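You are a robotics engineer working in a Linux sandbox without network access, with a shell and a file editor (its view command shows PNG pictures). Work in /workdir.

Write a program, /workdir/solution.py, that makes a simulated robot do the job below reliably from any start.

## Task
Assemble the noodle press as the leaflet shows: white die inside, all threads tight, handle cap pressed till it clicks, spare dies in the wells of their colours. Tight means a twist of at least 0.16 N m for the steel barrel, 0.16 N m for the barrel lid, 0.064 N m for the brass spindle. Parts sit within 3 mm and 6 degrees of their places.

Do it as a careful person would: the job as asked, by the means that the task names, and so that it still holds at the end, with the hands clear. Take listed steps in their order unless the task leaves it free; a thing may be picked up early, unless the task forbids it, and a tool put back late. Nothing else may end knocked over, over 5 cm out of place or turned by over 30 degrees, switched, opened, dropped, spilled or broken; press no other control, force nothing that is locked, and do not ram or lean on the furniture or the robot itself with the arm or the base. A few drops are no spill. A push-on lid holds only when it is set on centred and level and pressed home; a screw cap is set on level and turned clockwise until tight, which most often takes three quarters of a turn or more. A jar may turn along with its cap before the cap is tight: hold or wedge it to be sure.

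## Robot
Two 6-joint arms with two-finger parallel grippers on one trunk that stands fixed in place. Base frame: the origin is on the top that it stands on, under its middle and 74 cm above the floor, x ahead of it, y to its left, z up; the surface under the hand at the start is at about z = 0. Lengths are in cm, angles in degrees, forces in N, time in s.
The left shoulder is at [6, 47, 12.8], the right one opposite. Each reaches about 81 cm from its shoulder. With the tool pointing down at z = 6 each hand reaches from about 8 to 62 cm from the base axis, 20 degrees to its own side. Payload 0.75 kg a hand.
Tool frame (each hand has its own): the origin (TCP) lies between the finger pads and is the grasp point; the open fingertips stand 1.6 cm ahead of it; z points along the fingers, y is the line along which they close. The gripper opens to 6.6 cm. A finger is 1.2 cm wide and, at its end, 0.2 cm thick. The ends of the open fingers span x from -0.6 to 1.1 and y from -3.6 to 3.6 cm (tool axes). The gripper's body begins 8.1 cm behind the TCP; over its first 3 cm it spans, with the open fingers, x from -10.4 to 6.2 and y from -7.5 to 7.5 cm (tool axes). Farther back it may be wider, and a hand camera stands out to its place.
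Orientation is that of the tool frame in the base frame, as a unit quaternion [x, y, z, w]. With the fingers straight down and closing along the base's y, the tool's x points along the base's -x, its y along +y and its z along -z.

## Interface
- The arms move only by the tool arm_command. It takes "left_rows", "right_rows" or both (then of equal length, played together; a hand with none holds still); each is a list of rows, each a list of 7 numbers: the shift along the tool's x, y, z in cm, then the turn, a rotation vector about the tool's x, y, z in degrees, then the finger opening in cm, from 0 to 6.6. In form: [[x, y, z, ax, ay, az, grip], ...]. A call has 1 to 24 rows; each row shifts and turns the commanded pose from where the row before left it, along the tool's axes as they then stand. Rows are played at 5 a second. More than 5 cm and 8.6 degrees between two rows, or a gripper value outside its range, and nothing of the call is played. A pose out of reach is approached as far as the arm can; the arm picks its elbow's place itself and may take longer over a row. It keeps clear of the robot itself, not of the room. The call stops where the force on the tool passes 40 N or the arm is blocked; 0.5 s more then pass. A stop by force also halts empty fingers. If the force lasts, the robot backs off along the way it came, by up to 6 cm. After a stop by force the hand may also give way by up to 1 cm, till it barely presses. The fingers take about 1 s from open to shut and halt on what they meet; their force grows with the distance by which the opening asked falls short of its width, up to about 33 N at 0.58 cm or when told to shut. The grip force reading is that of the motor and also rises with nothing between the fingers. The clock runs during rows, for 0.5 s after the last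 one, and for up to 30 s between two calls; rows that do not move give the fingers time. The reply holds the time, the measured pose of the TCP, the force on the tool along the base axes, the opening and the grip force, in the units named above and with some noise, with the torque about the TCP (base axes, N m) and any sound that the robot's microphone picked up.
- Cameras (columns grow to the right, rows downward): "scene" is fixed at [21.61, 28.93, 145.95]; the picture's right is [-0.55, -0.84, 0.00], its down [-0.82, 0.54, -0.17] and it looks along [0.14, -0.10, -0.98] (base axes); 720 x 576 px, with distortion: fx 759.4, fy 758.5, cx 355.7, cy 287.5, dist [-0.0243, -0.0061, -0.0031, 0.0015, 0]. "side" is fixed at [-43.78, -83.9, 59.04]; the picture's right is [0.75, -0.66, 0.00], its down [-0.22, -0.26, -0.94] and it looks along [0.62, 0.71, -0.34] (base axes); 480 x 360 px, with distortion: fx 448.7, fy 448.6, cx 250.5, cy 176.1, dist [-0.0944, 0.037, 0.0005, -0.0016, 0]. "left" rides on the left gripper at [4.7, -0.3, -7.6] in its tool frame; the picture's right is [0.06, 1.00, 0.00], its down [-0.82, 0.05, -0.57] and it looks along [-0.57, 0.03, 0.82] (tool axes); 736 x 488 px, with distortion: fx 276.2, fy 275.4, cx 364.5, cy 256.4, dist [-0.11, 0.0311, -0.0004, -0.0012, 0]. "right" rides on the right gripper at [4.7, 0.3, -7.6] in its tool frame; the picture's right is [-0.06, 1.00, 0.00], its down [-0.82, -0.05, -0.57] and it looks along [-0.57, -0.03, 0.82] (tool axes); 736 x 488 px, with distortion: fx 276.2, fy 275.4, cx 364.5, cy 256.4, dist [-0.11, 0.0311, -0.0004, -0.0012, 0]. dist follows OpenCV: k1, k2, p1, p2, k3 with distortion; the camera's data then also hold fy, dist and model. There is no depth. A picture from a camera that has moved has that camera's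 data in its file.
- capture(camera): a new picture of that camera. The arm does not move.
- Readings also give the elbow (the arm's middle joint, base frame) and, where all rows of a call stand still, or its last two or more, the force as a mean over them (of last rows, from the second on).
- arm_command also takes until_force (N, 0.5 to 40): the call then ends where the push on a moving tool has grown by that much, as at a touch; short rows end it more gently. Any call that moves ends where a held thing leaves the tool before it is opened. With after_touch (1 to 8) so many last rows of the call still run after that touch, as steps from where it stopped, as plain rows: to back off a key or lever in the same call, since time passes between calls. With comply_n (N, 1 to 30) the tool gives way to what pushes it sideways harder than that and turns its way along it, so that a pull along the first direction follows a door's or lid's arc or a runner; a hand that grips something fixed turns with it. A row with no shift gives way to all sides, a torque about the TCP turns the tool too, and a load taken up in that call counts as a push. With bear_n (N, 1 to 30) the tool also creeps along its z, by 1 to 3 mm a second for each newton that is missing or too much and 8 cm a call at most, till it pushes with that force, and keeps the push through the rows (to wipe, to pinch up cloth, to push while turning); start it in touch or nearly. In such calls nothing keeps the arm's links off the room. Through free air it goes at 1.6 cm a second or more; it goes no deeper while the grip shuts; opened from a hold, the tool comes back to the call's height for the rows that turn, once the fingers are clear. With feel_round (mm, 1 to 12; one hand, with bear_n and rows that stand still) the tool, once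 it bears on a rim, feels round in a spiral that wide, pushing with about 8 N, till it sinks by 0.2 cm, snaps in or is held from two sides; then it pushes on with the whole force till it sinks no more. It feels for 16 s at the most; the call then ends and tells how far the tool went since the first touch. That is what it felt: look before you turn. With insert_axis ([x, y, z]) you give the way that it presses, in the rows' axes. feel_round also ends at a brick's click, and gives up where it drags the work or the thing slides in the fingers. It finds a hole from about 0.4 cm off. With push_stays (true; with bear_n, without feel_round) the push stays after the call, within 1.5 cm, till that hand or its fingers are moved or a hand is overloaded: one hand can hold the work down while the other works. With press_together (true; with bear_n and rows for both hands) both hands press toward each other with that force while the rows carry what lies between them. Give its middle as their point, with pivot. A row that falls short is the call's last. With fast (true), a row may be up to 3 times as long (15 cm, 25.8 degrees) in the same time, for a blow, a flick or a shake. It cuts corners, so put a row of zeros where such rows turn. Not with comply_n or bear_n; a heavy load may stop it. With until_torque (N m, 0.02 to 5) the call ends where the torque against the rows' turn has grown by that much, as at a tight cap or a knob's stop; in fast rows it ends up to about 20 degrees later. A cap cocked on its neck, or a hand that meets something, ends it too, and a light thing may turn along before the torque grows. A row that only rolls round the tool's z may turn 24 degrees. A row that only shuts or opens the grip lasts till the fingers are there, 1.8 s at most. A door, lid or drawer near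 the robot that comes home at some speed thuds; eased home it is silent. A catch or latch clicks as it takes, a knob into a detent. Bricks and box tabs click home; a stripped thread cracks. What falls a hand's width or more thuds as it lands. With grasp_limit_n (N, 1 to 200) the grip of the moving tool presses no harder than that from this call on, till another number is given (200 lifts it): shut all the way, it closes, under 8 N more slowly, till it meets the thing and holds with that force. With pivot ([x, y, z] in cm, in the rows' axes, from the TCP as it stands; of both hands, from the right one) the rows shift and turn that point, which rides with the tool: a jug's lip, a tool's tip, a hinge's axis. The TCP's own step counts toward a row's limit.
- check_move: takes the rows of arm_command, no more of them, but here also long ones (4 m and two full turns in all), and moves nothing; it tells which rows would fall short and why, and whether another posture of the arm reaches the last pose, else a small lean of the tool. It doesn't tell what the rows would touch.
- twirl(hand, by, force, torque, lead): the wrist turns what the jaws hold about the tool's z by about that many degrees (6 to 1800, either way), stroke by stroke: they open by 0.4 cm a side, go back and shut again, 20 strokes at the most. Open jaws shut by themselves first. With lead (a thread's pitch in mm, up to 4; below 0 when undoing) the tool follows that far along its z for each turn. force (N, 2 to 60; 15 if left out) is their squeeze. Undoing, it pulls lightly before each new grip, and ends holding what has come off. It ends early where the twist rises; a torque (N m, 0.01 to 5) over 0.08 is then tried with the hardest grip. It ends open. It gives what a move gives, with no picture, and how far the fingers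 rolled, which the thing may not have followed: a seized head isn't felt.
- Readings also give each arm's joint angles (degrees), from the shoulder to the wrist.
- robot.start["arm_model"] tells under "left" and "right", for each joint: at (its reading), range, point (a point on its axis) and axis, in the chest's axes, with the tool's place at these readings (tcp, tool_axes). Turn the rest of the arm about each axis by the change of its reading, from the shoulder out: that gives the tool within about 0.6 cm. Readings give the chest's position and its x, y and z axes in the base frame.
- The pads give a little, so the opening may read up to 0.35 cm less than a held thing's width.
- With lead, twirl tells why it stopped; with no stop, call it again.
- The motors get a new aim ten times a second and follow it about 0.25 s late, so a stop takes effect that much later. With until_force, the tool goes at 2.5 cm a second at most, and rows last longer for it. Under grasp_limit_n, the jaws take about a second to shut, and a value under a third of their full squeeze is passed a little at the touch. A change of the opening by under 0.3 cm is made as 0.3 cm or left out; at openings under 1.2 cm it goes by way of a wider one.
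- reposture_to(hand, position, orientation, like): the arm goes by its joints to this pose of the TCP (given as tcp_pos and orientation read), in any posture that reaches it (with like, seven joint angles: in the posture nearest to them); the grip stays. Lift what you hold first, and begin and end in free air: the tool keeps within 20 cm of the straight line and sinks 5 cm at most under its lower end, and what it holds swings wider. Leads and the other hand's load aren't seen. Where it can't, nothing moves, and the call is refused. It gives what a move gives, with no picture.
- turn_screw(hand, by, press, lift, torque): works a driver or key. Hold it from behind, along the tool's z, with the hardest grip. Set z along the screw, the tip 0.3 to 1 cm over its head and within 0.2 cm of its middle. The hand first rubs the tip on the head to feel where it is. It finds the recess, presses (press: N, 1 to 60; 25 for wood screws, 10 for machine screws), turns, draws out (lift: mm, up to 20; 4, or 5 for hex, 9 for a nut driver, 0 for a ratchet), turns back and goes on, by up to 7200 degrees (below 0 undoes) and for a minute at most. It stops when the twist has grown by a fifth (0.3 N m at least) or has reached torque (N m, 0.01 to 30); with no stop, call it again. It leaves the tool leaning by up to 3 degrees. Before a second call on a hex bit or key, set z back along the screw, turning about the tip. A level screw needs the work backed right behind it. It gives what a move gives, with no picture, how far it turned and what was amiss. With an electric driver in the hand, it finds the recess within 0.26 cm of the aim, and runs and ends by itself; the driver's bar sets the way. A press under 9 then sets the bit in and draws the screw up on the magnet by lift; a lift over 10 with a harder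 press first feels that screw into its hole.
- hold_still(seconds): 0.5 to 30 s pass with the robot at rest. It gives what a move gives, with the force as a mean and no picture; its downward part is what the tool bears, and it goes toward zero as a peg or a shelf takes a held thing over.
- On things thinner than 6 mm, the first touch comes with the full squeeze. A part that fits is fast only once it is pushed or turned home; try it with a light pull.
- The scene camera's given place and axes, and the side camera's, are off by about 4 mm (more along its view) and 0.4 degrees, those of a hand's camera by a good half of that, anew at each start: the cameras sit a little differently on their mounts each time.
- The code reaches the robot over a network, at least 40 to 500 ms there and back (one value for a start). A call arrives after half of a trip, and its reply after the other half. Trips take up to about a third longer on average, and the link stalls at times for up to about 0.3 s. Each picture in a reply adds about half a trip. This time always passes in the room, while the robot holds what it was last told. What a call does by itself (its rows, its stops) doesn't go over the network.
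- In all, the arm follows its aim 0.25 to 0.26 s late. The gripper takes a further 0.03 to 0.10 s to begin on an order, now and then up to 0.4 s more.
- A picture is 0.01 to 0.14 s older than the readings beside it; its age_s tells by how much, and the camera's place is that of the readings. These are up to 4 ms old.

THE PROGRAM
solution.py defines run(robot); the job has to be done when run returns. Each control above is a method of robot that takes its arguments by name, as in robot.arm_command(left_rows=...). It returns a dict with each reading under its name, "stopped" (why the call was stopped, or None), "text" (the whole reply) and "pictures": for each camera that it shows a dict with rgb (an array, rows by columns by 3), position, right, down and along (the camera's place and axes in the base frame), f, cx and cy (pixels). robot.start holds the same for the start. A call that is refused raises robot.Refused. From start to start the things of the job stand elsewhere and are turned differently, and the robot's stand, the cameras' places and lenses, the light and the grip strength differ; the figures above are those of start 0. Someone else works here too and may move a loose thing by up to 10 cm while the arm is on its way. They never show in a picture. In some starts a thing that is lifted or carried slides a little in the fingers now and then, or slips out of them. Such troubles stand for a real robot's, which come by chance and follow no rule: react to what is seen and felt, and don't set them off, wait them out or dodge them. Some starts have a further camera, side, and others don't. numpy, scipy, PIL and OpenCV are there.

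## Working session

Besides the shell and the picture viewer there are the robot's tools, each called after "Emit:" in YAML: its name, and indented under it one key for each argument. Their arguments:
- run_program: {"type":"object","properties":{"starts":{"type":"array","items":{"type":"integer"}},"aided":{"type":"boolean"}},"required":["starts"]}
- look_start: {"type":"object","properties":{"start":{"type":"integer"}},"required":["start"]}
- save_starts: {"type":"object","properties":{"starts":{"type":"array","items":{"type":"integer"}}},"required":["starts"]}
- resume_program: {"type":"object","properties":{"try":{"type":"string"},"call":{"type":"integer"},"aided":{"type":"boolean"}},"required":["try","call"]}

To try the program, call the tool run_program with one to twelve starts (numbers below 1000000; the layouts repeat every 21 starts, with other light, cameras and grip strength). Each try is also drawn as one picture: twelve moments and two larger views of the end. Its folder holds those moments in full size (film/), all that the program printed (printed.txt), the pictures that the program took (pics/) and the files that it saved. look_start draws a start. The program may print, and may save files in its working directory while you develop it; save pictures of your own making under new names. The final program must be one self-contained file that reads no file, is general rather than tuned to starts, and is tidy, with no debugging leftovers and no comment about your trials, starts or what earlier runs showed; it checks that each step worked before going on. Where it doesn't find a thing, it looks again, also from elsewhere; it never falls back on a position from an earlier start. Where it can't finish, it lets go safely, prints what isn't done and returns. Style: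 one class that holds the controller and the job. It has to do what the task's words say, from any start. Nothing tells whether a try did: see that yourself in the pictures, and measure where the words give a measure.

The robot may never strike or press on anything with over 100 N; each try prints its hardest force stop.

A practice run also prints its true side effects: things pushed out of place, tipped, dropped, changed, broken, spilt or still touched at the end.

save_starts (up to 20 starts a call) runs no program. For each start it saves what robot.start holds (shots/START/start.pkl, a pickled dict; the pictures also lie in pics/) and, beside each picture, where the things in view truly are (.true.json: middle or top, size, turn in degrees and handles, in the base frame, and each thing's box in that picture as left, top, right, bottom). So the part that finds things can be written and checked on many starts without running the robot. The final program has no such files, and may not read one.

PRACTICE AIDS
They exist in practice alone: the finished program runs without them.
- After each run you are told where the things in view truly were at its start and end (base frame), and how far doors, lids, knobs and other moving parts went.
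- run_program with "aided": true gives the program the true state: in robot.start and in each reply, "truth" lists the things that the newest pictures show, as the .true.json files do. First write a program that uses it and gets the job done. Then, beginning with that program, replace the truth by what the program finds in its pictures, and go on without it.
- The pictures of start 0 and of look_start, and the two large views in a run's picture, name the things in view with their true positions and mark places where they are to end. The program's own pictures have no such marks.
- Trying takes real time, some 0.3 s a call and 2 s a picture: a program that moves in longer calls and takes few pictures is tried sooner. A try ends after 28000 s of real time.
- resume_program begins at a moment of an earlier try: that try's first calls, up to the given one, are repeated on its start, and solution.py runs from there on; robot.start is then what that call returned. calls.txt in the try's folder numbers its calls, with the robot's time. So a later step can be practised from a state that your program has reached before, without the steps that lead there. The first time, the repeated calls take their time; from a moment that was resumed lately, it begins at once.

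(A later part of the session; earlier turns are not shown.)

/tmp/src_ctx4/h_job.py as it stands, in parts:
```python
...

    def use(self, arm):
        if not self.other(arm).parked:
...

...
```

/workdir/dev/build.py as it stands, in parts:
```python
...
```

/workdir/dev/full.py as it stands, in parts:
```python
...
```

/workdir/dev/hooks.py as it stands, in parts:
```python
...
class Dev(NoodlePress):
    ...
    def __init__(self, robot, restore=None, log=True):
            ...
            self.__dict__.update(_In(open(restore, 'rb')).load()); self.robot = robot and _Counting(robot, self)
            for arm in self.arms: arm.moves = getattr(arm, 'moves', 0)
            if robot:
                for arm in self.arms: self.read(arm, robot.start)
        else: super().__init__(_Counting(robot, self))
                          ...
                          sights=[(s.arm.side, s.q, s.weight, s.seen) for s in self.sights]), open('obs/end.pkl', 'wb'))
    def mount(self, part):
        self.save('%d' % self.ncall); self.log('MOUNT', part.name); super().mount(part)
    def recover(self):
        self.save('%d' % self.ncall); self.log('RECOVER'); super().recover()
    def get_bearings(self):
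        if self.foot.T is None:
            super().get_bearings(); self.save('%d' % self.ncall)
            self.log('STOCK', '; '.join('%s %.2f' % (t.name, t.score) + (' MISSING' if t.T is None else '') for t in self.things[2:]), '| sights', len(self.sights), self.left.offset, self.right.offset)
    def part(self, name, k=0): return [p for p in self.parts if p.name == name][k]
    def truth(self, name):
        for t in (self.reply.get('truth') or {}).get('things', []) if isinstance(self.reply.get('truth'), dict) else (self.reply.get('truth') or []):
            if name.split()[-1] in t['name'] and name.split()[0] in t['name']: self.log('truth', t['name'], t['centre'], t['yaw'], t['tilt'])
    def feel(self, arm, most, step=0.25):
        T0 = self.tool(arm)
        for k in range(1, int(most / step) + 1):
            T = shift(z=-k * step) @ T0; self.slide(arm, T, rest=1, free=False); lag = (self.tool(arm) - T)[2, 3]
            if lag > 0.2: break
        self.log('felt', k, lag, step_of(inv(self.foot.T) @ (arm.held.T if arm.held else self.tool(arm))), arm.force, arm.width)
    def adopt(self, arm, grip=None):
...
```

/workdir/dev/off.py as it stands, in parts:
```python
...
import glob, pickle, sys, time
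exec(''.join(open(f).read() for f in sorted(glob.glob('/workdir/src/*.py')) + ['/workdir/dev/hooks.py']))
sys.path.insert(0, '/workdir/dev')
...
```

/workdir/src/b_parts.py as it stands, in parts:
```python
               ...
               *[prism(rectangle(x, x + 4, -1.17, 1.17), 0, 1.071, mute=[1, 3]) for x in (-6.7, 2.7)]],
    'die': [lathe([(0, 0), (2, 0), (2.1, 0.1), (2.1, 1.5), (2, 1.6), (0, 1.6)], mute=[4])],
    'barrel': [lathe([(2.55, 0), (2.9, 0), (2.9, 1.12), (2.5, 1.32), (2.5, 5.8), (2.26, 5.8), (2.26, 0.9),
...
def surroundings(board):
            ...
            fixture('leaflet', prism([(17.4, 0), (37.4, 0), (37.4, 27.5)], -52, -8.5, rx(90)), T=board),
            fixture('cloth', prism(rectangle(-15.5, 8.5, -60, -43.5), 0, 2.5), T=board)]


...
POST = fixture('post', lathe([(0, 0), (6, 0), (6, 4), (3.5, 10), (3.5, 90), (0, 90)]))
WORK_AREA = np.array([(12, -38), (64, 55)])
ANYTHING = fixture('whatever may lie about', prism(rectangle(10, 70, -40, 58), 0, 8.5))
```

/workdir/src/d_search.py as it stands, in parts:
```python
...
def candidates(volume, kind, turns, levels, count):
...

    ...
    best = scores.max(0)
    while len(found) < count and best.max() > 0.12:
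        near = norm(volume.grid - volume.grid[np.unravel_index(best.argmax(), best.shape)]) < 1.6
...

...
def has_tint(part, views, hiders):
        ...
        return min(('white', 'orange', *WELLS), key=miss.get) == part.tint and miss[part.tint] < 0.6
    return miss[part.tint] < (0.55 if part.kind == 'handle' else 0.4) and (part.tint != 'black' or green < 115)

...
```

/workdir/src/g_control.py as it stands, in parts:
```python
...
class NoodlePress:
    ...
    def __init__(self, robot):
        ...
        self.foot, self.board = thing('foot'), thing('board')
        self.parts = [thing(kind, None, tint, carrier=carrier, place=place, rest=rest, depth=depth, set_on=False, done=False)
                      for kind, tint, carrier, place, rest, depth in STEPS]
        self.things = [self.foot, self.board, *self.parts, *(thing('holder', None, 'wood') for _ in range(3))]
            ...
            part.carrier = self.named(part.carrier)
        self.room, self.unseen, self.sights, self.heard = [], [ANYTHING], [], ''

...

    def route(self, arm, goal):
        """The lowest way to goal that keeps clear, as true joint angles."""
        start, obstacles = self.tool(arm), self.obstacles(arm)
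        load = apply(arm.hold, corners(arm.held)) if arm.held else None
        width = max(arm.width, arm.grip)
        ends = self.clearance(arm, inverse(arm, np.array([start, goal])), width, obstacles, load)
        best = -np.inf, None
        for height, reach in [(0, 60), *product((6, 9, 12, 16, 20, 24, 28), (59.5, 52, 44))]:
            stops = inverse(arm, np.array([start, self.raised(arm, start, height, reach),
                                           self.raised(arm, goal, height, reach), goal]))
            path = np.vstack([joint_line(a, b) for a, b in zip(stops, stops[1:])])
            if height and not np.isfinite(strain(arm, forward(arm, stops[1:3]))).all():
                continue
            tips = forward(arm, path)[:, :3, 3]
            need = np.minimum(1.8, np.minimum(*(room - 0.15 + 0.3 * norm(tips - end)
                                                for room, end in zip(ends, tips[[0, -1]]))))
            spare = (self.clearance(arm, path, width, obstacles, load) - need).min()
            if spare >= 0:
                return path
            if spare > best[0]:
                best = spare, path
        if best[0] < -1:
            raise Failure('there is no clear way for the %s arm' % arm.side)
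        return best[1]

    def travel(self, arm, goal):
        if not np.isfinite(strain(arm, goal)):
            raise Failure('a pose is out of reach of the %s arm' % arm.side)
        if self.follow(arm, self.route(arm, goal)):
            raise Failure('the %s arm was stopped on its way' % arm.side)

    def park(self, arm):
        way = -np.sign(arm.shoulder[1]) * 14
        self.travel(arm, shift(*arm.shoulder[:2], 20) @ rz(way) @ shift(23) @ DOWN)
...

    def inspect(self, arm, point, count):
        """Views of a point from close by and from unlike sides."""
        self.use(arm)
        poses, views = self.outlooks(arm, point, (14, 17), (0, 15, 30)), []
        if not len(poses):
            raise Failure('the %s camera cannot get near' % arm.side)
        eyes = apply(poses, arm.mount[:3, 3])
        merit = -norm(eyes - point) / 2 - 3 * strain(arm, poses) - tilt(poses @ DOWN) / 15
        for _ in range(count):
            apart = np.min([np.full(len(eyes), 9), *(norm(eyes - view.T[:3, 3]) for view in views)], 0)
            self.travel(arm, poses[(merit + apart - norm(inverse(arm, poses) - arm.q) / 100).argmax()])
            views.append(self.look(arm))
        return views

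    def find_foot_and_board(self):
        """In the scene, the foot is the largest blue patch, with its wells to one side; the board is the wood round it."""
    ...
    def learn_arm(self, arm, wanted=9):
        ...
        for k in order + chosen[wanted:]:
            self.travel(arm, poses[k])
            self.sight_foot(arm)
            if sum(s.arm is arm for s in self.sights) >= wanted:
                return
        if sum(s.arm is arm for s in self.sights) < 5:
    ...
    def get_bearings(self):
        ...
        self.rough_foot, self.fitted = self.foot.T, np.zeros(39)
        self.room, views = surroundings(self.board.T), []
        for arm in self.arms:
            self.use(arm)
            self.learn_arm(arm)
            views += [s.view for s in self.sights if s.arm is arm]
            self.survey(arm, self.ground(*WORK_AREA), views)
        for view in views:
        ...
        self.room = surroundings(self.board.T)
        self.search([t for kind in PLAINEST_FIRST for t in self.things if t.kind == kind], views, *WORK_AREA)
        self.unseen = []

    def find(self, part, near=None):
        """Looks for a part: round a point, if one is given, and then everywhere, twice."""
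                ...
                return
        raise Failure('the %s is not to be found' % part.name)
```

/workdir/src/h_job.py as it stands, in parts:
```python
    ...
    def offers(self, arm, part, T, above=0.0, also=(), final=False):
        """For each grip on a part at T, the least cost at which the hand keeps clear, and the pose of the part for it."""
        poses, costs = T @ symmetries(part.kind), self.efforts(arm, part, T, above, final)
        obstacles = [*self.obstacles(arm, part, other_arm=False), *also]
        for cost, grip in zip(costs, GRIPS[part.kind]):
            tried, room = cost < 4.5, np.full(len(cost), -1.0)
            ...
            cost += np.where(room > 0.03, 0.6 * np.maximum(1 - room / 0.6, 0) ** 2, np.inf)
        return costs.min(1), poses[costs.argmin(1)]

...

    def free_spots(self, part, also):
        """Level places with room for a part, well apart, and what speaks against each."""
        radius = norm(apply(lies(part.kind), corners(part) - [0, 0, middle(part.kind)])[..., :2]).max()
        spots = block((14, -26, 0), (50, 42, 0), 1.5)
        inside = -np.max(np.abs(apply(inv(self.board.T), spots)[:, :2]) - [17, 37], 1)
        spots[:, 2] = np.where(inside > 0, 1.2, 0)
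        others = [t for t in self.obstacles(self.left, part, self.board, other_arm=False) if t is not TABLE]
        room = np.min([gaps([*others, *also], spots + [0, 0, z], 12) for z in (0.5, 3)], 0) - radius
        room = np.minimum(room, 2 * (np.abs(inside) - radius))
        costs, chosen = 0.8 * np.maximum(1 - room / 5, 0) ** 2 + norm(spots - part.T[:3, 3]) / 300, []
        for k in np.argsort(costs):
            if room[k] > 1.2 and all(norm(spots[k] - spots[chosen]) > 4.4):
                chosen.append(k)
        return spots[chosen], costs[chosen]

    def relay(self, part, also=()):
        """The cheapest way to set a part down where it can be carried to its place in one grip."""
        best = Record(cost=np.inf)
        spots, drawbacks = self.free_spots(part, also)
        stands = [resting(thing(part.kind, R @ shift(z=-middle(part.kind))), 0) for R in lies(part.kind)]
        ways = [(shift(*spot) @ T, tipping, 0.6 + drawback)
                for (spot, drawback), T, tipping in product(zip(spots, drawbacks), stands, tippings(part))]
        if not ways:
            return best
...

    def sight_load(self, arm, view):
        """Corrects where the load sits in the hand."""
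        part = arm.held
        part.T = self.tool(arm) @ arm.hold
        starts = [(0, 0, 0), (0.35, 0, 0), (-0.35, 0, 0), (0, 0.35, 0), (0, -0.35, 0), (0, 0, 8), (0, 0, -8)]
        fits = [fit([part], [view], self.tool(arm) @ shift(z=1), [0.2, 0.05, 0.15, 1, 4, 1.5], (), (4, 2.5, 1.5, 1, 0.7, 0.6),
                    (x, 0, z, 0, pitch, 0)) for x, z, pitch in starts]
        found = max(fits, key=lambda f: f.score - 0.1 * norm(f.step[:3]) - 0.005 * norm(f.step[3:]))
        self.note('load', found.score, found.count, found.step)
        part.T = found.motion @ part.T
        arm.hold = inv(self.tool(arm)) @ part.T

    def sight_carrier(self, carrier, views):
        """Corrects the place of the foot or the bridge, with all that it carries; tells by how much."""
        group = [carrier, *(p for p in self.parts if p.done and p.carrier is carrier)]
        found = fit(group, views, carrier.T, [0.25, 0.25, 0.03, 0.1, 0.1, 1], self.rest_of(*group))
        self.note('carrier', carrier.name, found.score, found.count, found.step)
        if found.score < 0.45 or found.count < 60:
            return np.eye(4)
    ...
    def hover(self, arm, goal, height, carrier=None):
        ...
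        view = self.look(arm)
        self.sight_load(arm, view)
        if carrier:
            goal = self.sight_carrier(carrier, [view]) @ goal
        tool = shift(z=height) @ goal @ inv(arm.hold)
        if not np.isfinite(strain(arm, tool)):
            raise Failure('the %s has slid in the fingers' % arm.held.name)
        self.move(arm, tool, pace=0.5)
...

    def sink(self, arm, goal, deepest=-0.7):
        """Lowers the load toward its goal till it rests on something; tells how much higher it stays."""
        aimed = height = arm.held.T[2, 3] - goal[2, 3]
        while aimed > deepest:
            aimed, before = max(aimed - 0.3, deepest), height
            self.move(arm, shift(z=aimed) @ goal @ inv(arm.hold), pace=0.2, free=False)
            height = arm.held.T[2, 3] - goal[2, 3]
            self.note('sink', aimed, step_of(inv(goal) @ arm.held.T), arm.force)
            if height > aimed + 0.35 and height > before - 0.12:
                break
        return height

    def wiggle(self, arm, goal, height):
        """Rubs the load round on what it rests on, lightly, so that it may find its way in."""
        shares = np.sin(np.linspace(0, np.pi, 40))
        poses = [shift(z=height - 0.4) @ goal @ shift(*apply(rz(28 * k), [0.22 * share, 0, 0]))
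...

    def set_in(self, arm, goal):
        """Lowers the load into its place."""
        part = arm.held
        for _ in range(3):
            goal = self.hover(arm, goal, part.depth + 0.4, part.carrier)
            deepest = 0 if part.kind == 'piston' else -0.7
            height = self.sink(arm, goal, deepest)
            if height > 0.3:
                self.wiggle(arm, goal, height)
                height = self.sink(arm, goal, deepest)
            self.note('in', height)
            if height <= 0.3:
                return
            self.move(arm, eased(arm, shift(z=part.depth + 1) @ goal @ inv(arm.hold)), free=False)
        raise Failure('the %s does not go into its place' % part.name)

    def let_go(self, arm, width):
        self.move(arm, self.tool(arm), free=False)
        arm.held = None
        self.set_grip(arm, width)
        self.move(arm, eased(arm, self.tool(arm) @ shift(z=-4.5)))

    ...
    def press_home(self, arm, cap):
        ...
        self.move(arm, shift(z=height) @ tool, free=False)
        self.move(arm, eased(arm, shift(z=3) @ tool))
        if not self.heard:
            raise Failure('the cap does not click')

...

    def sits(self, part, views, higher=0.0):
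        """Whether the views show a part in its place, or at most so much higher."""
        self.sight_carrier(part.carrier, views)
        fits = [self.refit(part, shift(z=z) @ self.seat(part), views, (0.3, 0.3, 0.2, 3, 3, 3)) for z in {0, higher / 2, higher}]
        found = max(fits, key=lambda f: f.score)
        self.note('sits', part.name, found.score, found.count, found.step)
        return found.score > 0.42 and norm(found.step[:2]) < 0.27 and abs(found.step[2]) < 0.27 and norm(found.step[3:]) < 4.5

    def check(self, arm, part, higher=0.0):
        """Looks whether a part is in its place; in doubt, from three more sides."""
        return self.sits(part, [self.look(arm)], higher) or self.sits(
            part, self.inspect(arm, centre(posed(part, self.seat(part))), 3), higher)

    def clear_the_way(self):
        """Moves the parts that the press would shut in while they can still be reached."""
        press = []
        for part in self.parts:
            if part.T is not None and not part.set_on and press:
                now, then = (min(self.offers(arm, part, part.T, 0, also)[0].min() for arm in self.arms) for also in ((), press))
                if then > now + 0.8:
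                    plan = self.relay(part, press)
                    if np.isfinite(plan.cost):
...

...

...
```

View /workdir/out/m.png

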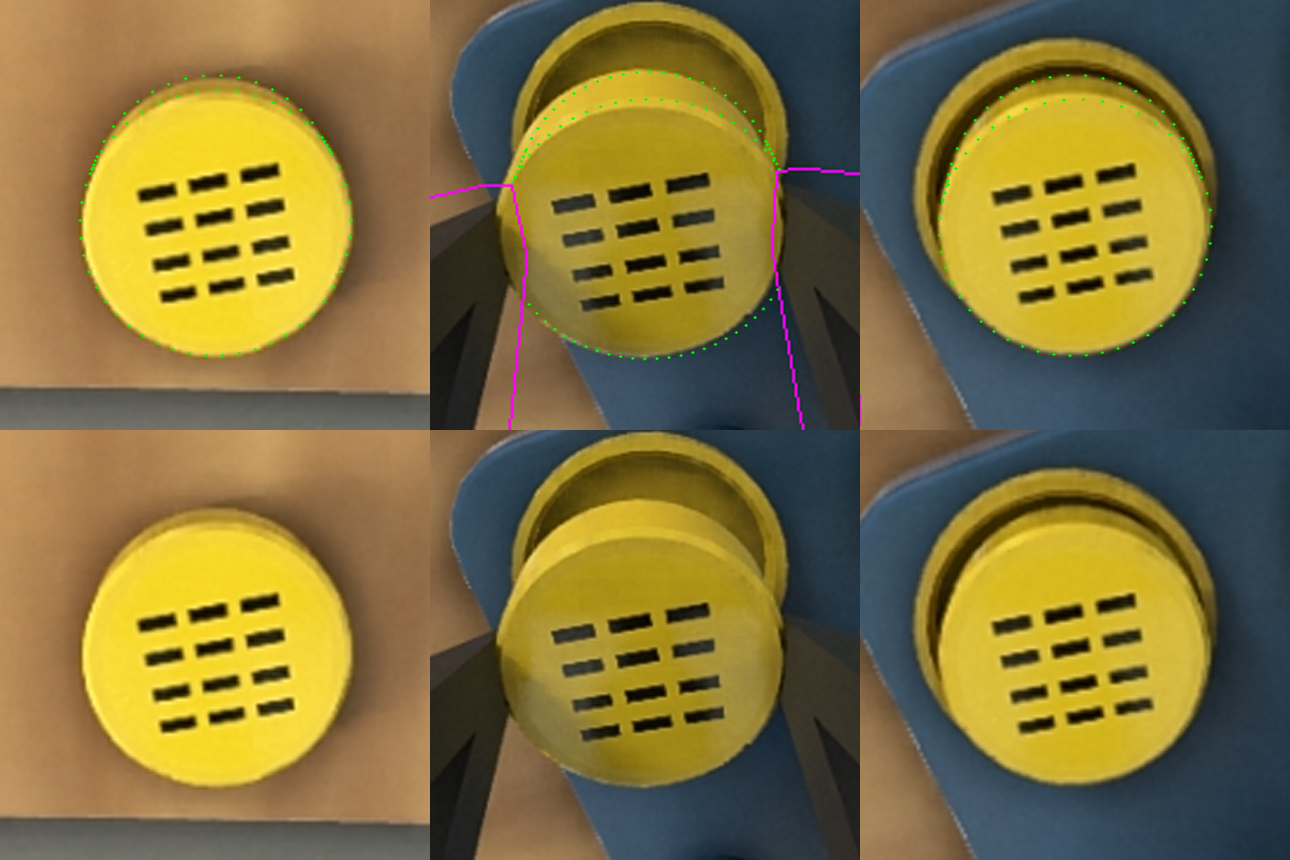

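```bash
cd /workdir && cat > dev/ed.py <<'EOF'
import re
def sub(f, a, b):
    f = '/workdir/src/' + {'a': 'a_geometry', 'b': 'b_parts', 'c': 'c_vision', 'd': 'd_search', 'e': 'e_arm', 'f': 'f_grips', 'g': 'g_control', 'h': 'h_job'}[f] + '.py'
    s = open(f).read(); assert s.count(a) == 1, (f, s.count(a), a); open(f, 'w').write(s.replace(a, b))
def method(f, name, new):
    """replaces a whole method or function"""
    f = '/workdir/src/' + {'a': 'a_geometry', 'b': 'b_parts', 'c': 'c_vision', 'd': 'd_search', 'e': 'e_arm', 'f': 'f_grips', 'g': 'g_control', 'h': 'h_job'}[f] + '.py'
    L = open(f).read().split('\n'); i = next(k for k, l in enumerate(L) if re.match(r'(    )?def %s\(' % name, l)); ind = len(L[i]) - len(L[i].lstrip())
    j = i + 1
    while j < len(L) and (not L[j].strip() or len(L[j]) - len(L[j].lstrip()) > ind): j += 1
    while not L[j - 1].strip(): j -= 1
    if new is None:
        while j < len(L) - 1 and not L[j].strip(): j += 1
    open(f, 'w').write('\n'.join(L[:i] + ([] if new is None else new.strip('\n').split('\n')) + L[j:]))
EOF
cd dev && python3 - <<'EOF'
from ed import *
sub('b', "(2.1, 0.1), (2.1, 1.5), (2, 1.6), (0, 1.6)], mute=[4])", "(2.1, 0.1), (2.1, 1.35), (2.05, 1.56), (0, 1.56)])")
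sub('b', "WORK_AREA = np.array([(12, -38), (64, 55)])\nANYTHING = fixture('whatever may lie about', prism(rectangle(10, 70, -40, 58), 0, 8.5))",
 "WORK_AREA = np.array([(1, -44), (66, 58)])\nANYTHING = fixture('whatever may lie about', prism(rectangle(0, 70, -46, 60), 0, 8.5))")
sub('d', "best.max() > 0.12", "best.max() > 0.06")
method('g', 'raised', '''
    def raised(arm, T, height, reach, swerve):
        """T at that height, swung toward the middle, and drawn in till the wrist is within reach of the shoulder."""
        T = about(arm.shoulder, rz(-swerve * np.sign(arm.shoulder[1]))) @ shift(z=max(height - T[2, 3], 0)) @ T
        way = T[:3, 3] - arm.lengths[2] * T[:3, 2] - arm.shoulder
        beyond = norm(way[:2]) - np.sqrt(max(reach ** 2 - way[2] ** 2, 400))
        return shift(*-max(beyond, 0) * unit(way[:2])) @ T
''')
method('g', 'route', '''
    def route(self, arm, goal):
        """The lowest way to goal that keeps clear, as true joint angles, or None."""
        if not np.isfinite(strain(arm, goal)):
            return None
        start, obstacles = self.tool(arm), self.obstacles(arm)
        load = apply(arm.hold, corners(arm.held)) if arm.held else None
        width = max(arm.width, arm.grip)
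        ends = self.clearance(arm, inverse(arm, np.array([start, goal])), width, obstacles, load)
        best = -1, None
        for swerve, height, reach in [(0, 0, 60), *product((0, 20, -20), (6, 9, 12, 16, 20, 24, 28), (59.5, 52, 44))]:
            stops = inverse(arm, np.array([start, *(self.raised(arm, T, height, reach, swerve) for T in (start, goal)), goal]))
            if height and not np.isfinite(strain(arm, forward(arm, stops[1:3]))).all():
                continue
            path = np.vstack([joint_line(a, b) for a, b in zip(stops, stops[1:])])
            tips = forward(arm, path)[:, :3, 3]
            need = np.minimum(1.8, np.minimum(*(room - 0.15 + 0.3 * norm(tips - end)
                                                for room, end in zip(ends, tips[[0, -1]]))))
            spare = (self.clearance(arm, path, width, obstacles, load) - need).min()
            if spare >= 0:
                return path
            if spare > best[0]:
                best = spare, path
        return best[1]

    def reach(self, arm, goal):
        """Moves the tool to goal if there is a clear way; tells whether there was one."""
        path = self.route(arm, goal)
        stop = path is not None and self.follow(arm, path)
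        if stop:
            raise Failure('the %s arm was %s' % (arm.side, stop))
        return path is not None
''')
method('g', 'travel', '''
    def travel(self, arm, goal):
        if not self.reach(arm, goal):
            raise Failure('there is no clear way for the %s arm' % arm.side)
''')
method('g', 'inspect', '''
    def inspect(self, arm, point, count):
        """Views of a point from close by and from unlike sides."""
        self.use(arm)
        poses, views = self.outlooks(arm, point, (14, 17), (0, 15, 30)), []
        while len(poses) and len(views) < count:
            eyes = apply(poses, arm.mount[:3, 3])
            apart = np.min([np.full(len(eyes), 9), *(norm(eyes - view.T[:3, 3]) for view in views)], 0)
            k = (apart - norm(eyes - point) / 2 - 3 * strain(arm, poses) - tilt(poses @ DOWN) / 15
                 - norm(inverse(arm, poses) - arm.q) / 100).argmax()
            if self.reach(arm, poses[k]):
                views.append(self.look(arm))
            poses = np.delete(poses, k, 0)
        return views
''')
sub('g', """            self.travel(arm, poses[k])
            self.sight_foot(arm)
""", """            if self.reach(arm, poses[k]):
                self.sight_foot(arm)
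""")
sub('g', """            self.travel(arm, poses[k])
            views.append(self.look(arm))

    def ground""", """            if self.reach(arm, poses[k]):
                views.append(self.look(arm))

    def ground""")
sub('g', """        self.room, views = surroundings(self.board.T), []
""", """        self.room, views = surroundings(self.board.T), []
        round_board = self.board.T[:2, 3] + np.outer([-1, 1], [24, 43])
""")
sub('g', "self.survey(arm, self.ground(*WORK_AREA), views)", "self.survey(arm, self.ground(*round_board), views)")
sub('g', "if t.kind == kind], views, *WORK_AREA)", "if t.kind == kind], views, *round_board)")
sub('g', "set_on=False, done=False)", "set_on=False, done=False)")
method('h', 'free_spots', '''
    def free_spots(self, part, also):
        """Poses in which a part lies on a level with room round it, well apart, and what speaks against each."""
        grid = block((4, -34, 0), (58, 50, 0), 0.5).reshape(109, 169, 3)
        inside = -np.max(np.abs(apply(inv(self.board.T), grid)[..., :2]) - [17, 37], -1)
        grid[..., 2] = np.where(inside > 0, 1.2, 0)
        others = [t for t in self.obstacles(self.left, part, self.board, other_arm=False) if t is not TABLE]
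        room = np.min([3 * np.abs(inside), *(gaps([*others, *also], grid + [0, 0, z], 6) for z in (0.5, 3))], 0)
        cells = np.argwhere(np.ones((27, 47))) * 3 + 14
        spots, found = grid[tuple(cells.T)], []
        for R in lies(part.kind):
            T = resting(thing(part.kind, R @ shift(z=-middle(part.kind))), 0)
            rim = apply(T, corners(part))[:, :2] / 0.5
            covered = cells[:, None] + np.unique(np.vstack([share * rim for share in np.linspace(0, 1, 9)]).round(), axis=0)
            spare = room[tuple(np.clip(covered, 0, [108, 168]).astype(int).T)].min(0)
            costs, chosen = 0.8 * np.maximum(1 - spare / 5, 0) ** 2 + norm(spots - part.T[:3, 3]) / 300, []
            for k in np.argsort(costs):
                if spare[k] > 1.2 and all(norm(spots[k] - spots[chosen]) > 4.4):
                    chosen.append(k)
            found += [(shift(*spots[k]) @ T, costs[k]) for k in chosen]
        return found
''')
sub('h', """        spots, drawbacks = self.free_spots(part, also)
        stands = [resting(thing(part.kind, R @ shift(z=-middle(part.kind))), 0) for R in lies(part.kind)]
        ways = [(shift(*spot) @ T, tipping, 0.6 + drawback)
                for (spot, drawback), T, tipping in product(zip(spots, drawbacks), stands, tippings(part))]
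""", """        ways = [(T, tipping, 0.6 + drawback) for (T, drawback), tipping in product(self.free_spots(part, also), tippings(part))]
""")
EOF
cat > t_a.py <<'EOF'
from off import *
d = restored(22, 2, '651'); h = d.part('handle'); t = time.time(); r = d.relay(h); print(r.cost, r.goal[:3, 3], len(d.free_spots(h, ())), time.time() - t)
d = restored(22, 2, '458'); h = d.part('spindle'); t = time.time(); r = d.relay(h); print(r.cost, r.goal[:3, 3], len(d.free_spots(h, ())), time.time() - t)
d = restored(22, 0, '185'); b = d.part('bridge'); plan = d.direct(b); arm = plan.arm; arm.grip = plan.grip.opening; goal = eased(arm, plan.start @ plan.grip.T @ shift(z=-5)); t = time.time(); print(d.route(arm, goal) is not None, time.time() - t)
EOF
python3 t_a.py; python3 t_s.py 22 1 92 spindle
```

```text
1.141405757278594 [ 11.  -10.5   0. ] 253 0.9082858562469482
3.055817949136089 [21.46 19.03  2.48] 729 9.549171686172485
True 0.340472936630249
38 0.42 14.446814775466919
```

```bash
cd /workdir/dev; sed -i 's/^from off import \*/exec(open("\/workdir\/dev\/off.py").read())/' t_s.py; python3 t_s.py 22 1 92 spindle
```

```text
cand [55.2   8.    1.28] tilt 90 False [-0.23 -0.71]
cand [ 22.2  -34.2    1.28] tilt 90 True [-0.22 -0.89]
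   score 0.26 (array([ 21.98, -34.36,   0.86]), 103, np.False_)
cand [ 44.8  -23.2    2.92] tilt 0 False [-0.08 -0.23]
cand [36.8  46.8   2.92] tilt 0 False [-0.04 -0.13]
cand [ 28.   -33.4    1.28] tilt 90 True [-0.24 -1.07]
   score 0.37 (array([ 27.81, -33.73,   1.38]), 96, np.True_)
cand [49.4  45.4   1.28] tilt 90 False [-0.24 -0.65]
cand [ 18.6  -34.4    1.28] tilt 90 False [-0.04 -0.21]
38 0.42 13.947340250015259
```

```bash
cd /workdir/dev && python3 - <<'EOF'
from ed import *
sub('d', "(0.55 if part.kind == 'handle' else 0.4)", "(0.6 if part.tint in ('steel', 'brass') else 0.4)")
sub('b', "rectangle(-15.5, 8.5, -60, -43.5)", "rectangle(-16, 9, -60, -42)")
method('h', 'sight_load', '''
    def sight_load(self, arm, view):
        """Corrects where the load sits in the hand; it may have slid or swung between the fingers."""
        part, tool = arm.held, self.tool(arm)
        part.T = tool @ arm.hold
        slight = [(0, 0, 0), (0.35, 0, 0), (-0.35, 0, 0), (0, 0.35, 0), (0, -0.35, 0), (0, 0, 8), (0, 0, -8)]
        fits = []
        for starts in (slight, product((-0.7, 0, 0.7), (-0.6, 0, 0.6, 1.2), range(-30, 31, 10))):
            if not fits or max(f.score for f in fits) < 0.5:
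                fits += [fit([part], [view], tool @ shift(z=1), np.array([0.2, 0.05, 0.15, 1, 4, 1.5]) * (1 + abs(pitch) / 15), (),
                             (4, 2.5, 1.5, 1, 0.7, 0.6), (x, 0, z, 0, pitch, 0)) for x, z, pitch in starts]
        found = max(fits, key=lambda f: f.score - 0.1 * norm(f.step[:3]) - 0.005 * norm(f.step[3:]))
        self.note('load', found.score, found.count, found.step, len(fits), arm.width)
        if found.score < 0.36:
            raise Failure('the %s is not to be made out in the fingers' % part.name)
        part.T = found.motion @ part.T
        arm.hold = inv(tool) @ part.T
''')
method('h', 'sink', '''
    def sink(self, arm, goal, deepest=-0.7):
        """Lowers the load toward its goal till it rests on something; tells how much higher it stays."""
        aimed = height = arm.held.T[2, 3] - goal[2, 3]
        held_up = 0
        while held_up < 2 and (held_up or aimed > deepest):
            aimed, before = aimed if held_up else max(aimed - 0.3, deepest), height
            self.move(arm, shift(z=aimed) @ goal @ inv(arm.hold), pace=0.2, free=False)
            height = arm.held.T[2, 3] - goal[2, 3]
            self.note('sink', aimed, step_of(inv(goal) @ arm.held.T), arm.force)
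            held_up = held_up + 1 if height > max(aimed + 0.35, before - 0.12) else 0
            if held_up and height < 0.2:
                break
        return height
''')
method('h', 'set_in', '''
    def set_in(self, arm, goal):
        """Lowers the load into its place; where it doesn't go in, lifts it and tries again, then a little aside."""
        part = arm.held
        deepest = 0 if part.kind == 'piston' else -0.7
        for aside in [(0, 0), (0, 0), (0.14, 0), (-0.14, 0), (0, 0.14), (0, -0.14)]:
            goal = self.hover(arm, goal, part.depth + 0.4, part.carrier)
            height = self.sink(arm, shift(*aside) @ goal, deepest)
            if height > 0.3 and part.kind not in ('pillar', 'spindle'):
                self.wiggle(arm, goal, height)
                height = self.sink(arm, goal, deepest)
            self.note('in', height)
            if height <= 0.3:
                self.sight_load(arm, self.look(arm))
                error = step_of(inv(goal) @ part.T)
                self.note('seated', error)
                if norm(error[:2]) < 0.45 and error[2] < 0.35 and norm(error[3:5]) < 8:
                    return
            self.move(arm, eased(arm, shift(z=goal[2, 3] + part.depth + 1 - part.T[2, 3]) @ self.tool(arm)), free=False)
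        raise Failure('the %s does not go into its place' % part.name)
''')
method('h', 'sits', '''
    def sits(self, part, views, higher=0.0):
        """Whether the views show a part in its place, or at most so much higher."""
        self.sight_carrier(part.carrier, views)
        fits = [self.refit(part, shift(z=z) @ self.seat(part), views, (0.3, 0.3, 0.2, 3, 3, 3)) for z in {0, higher / 2, higher}]
        found = max(fits, key=lambda f: f.score)
        self.note('sits', part.name, found.score, found.count, found.step)
        return (found.score > 0.42 and norm(found.step[:2]) < 0.25 and -0.3 < found.step[2] < 0.22
                and norm(found.step[3:]) < (3 if part.kind == 'die' else 4.5))
''')
method('h', 'check', '''
    def check(self, arm, part, higher=0.0):
        """Looks whether a part is in its place; in doubt, from three more sides.

        If it is not, it gets the pose in which it lies askew on that place, or none.
        """
        if self.sits(part, [self.look(arm)], higher):
            return True
        seat = self.seat(part)
        views = self.inspect(arm, centre(posed(part, seat)), 3)
        if self.sits(part, views, higher):
            return True
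        starts = [shift(*apply(rz(way), [aside, 0, 0])) @ about(seat[:3, 3], rz(way) @ ry(lean) @ rz(-way)) @ shift(z=z) @ seat
                  for way, (aside, lean), z in product(range(0, 360, 60), ((0.2, -6), (0.7, -15), (0.1, 12), (0.8, 0)),
                                                       (0.2, part.rest + part.depth / 2, part.rest + part.depth))]
        fits = [self.refit(part, T, views, (0.4, 0.4, 0.4, 8, 8, 8)) for T in starts]
        k = np.argmax([found.score for found in fits])
        part.T = levelled(part.kind, fits[k].motion @ starts[k]) if fits[k].score > 0.52 else None
        self.note('askew', part.name, fits[k].score, step_of(inv(seat) @ fits[k].motion @ starts[k]))
        return False
''')
method('h', 'mount', '''
    def mount(self, part):
        """Does one step of the leaflet, and checks it."""
        self.at_hand = part
        if part.T is None:
            self.find(part, centre(posed(part, self.seat(part))) if part.tries else None)
        arm = self.left if part.set_on else self.bring(part)
        self.use(arm)
        if part.kind in THREADS:
            self.screw(arm, part)
        if part.kind == 'cap' and not self.heard:
            if not self.check(arm, part, part.rest):
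                raise Failure('the cap is not on the spindle')
            self.press_home(arm, part)
        if not self.check(arm, part):
            raise Failure('the %s does not sit in its place' % part.name)
        part.T, part.done = self.seat(part), True
''')
sub('h', """        self.move(arm, eased(arm, shift(z=3) @ tool))
        if not self.heard:""", """        self.move(arm, eased(arm, shift(z=3) @ tool))
        self.set_grip(arm, 4)
        if not self.heard:""")
method('h', 'recover', '''
    def recover(self):
        """After a trouble, frees the hands and finds out where the part at hand is."""
        part = self.at_hand
        self.free_hands()
        last = None if part.T is None else centre(part)
        if part.set_on:
            part.set_on = self.check(self.left, part, part.rest)
        elif last is not None:
            self.find(part, last)
        part.tries += last is None or part.T is None or norm(centre(part) - last) < 1
''')
sub('g', "set_on=False, done=False)", "\n                            set_on=False, done=False, tries=0)")
sub('g', "depth=depth, \n", "depth=depth,\n")
sub('h', """        return costs.min(1), poses[costs.argmin(1)]""", """        costs += 0.3 * part.tries * np.random.default_rng(part.tries).random(costs.shape)
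        return costs.min(1), poses[costs.argmin(1)]""")
sub('h', '''"""For each grip on a part at T, the least cost at which the hand keeps clear, and the pose of the part for it."""''',
 '''"""For each grip on a part at T, the least cost at which the hand keeps clear, and the pose of the part for it.

        After tries that failed, the costs are shuffled a little so that another grip gets its turn.
        """''')
method('h', 'assemble', '''
    def work(self):
        """Takes the steps in their order, and each one anew after a trouble."""
        troubles, in_trouble = 0, False
        while not all(part.done for part in self.parts):
            try:
                if in_trouble:
                    self.recover()
                in_trouble = False
                if not self.parts[0].set_on:
                    self.clear_the_way()
                self.mount(next(part for part in self.parts if not part.done))
            except Failure as trouble:
                troubles, in_trouble = troubles + 1, True
                print('Trouble: %s.' % trouble)
                self.note('TROUBLE', trouble)
                if troubles > 24 or self.at_hand.tries > 4:
                    raise

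    def assemble(self):
        """Does the job, takes the hands clear, and tells what isn't done."""
        for stage in ((self.get_bearings, self.work), (self.free_hands,), (self.withdraw,)):
            try:
                for action in stage:
                    action()
            except (Failure, self.robot.Refused) as trouble:
                print('Giving up: %s.' % trouble)
        undone = [part.name for part in self.parts if not part.done]
        print('Not done: %s.' % ', '.join(undone) if undone else 'The press is assembled.')
''')
sub('g', """        for arm in self.arms:
            self.park(arm)
        for _ in range(3):""", """        self.withdraw()
        for _ in range(3):""")
sub('g', """    def use(self, arm):""", """    def withdraw(self):
        for arm in self.arms:
            if not arm.parked:
                self.park(arm)

    def use(self, arm):""")
sub('g', """        raise Failure('the %s is not to be found' % part.name)""", """        part.tries += 2
        raise Failure('the %s is not to be found' % part.name)""")
sub('g', "self.room, self.unseen, self.sights, self.heard = [], [ANYTHING], [], ''", "self.room, self.unseen, self.sights, self.heard, self.at_hand = [], [ANYTHING], [], '', self.parts[0]")
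sub('g', """        self.unseen = []

    def find""", """        self.unseen, self.sights = [], []

    def find""")
EOF
sed -i "s/            for arm in self.arms: arm.moves = getattr(arm, 'moves', 0)/&\n            for p in self.parts: p.tries = getattr(p, 'tries', 0)/" hooks.py
sed -i "s/'| sights', len(self.sights), /'| ', /" hooks.py
grep -n "def free_hands" -A16 ../src/h_job.py; python3 mock2.py 0 5 2>&1 | tail
```

```text
438:    def free_hands(self):
439-        """Puts back what a hand still holds, or else opens it and draws it back."""
440-        for arm in self.arms:
441-            if arm.held and arm.width > 0.15 and not arm.held.set_on:
442-                try:
443-                    self.put_down(arm, arm.source)
444-                except Failure as trouble:
445-                    print('While putting back: %s.' % trouble)
446-            if arm.held or arm.grip < 0.1:
447-                arm.held = None
448-                self.set_grip(arm, min(arm.width + 1.4, OPEN))
449-            if not arm.parked:
450-                self.slide(arm, eased(arm, self.tool(arm) @ shift(z=-3)), free=False)
451-
452-    def recover(self):
453-        """After a trouble, frees the hands and finds out where the part at hand is."""
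454-        part = self.at_hand
The press is assembled.
0 cpu 43 robot 1308 calls 533
The press is assembled.
5 cpu 31 robot 1508 calls 651
```

```bash
cd /workdir/dev && python3 - <<'EOF'
from ed import *
sub('h', '"""Corrects where the load sits in the hand; it may have slid or swung between the fingers."""', '"""Corrects where the load sits, as it may slide or swing between the fingers; tells whether it was made out."""')
sub('h', """        if found.score < 0.36:
            raise Failure('the %s is not to be made out in the fingers' % part.name)
        part.T = found.motion @ part.T
        arm.hold = inv(tool) @ part.T
""", """        if found.score > 0.36:
            part.T = found.motion @ part.T
            arm.hold = inv(tool) @ part.T
        return found.score > 0.36
""")
sub('h', """        self.sight_load(arm, view)
        if carrier:
            goal = self.sight_carrier(carrier, [view]) @ goal
        tool = shift(z=height) @ goal @ inv(arm.hold)
        if not np.isfinite(strain(arm, tool)):
            raise""", """        made_out = self.sight_load(arm, view)
        if carrier:
            goal = self.sight_carrier(carrier, [view]) @ goal
        tool = shift(z=height) @ goal @ inv(arm.hold)
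        if carrier and not made_out or not np.isfinite(strain(arm, tool)):
            raise""")
sub('h', """            if height <= 0.3:
                self.sight_load(arm, self.look(arm))
""", """            if height <= 0.3 and self.sight_load(arm, self.look(arm)):
""")
sub('h', """        for arm in self.arms:
            if arm.held and arm.width > 0.15""", """        for arm in self.arms:
            if arm.held:
                self.set_grip(arm, 0)
            if arm.held and arm.width > 0.15""")
sub('h', "self.at_hand.tries > 4", "self.at_hand.tries > 5")
EOF
cd .. && python3 dev/build.py dev/full.py && (timeout 4000 sh -c 'while true; do free -m | sed -n 2p; sleep 60; done' > /tmp/mem.log 2>&1 &)
```

```text
(no output)
```

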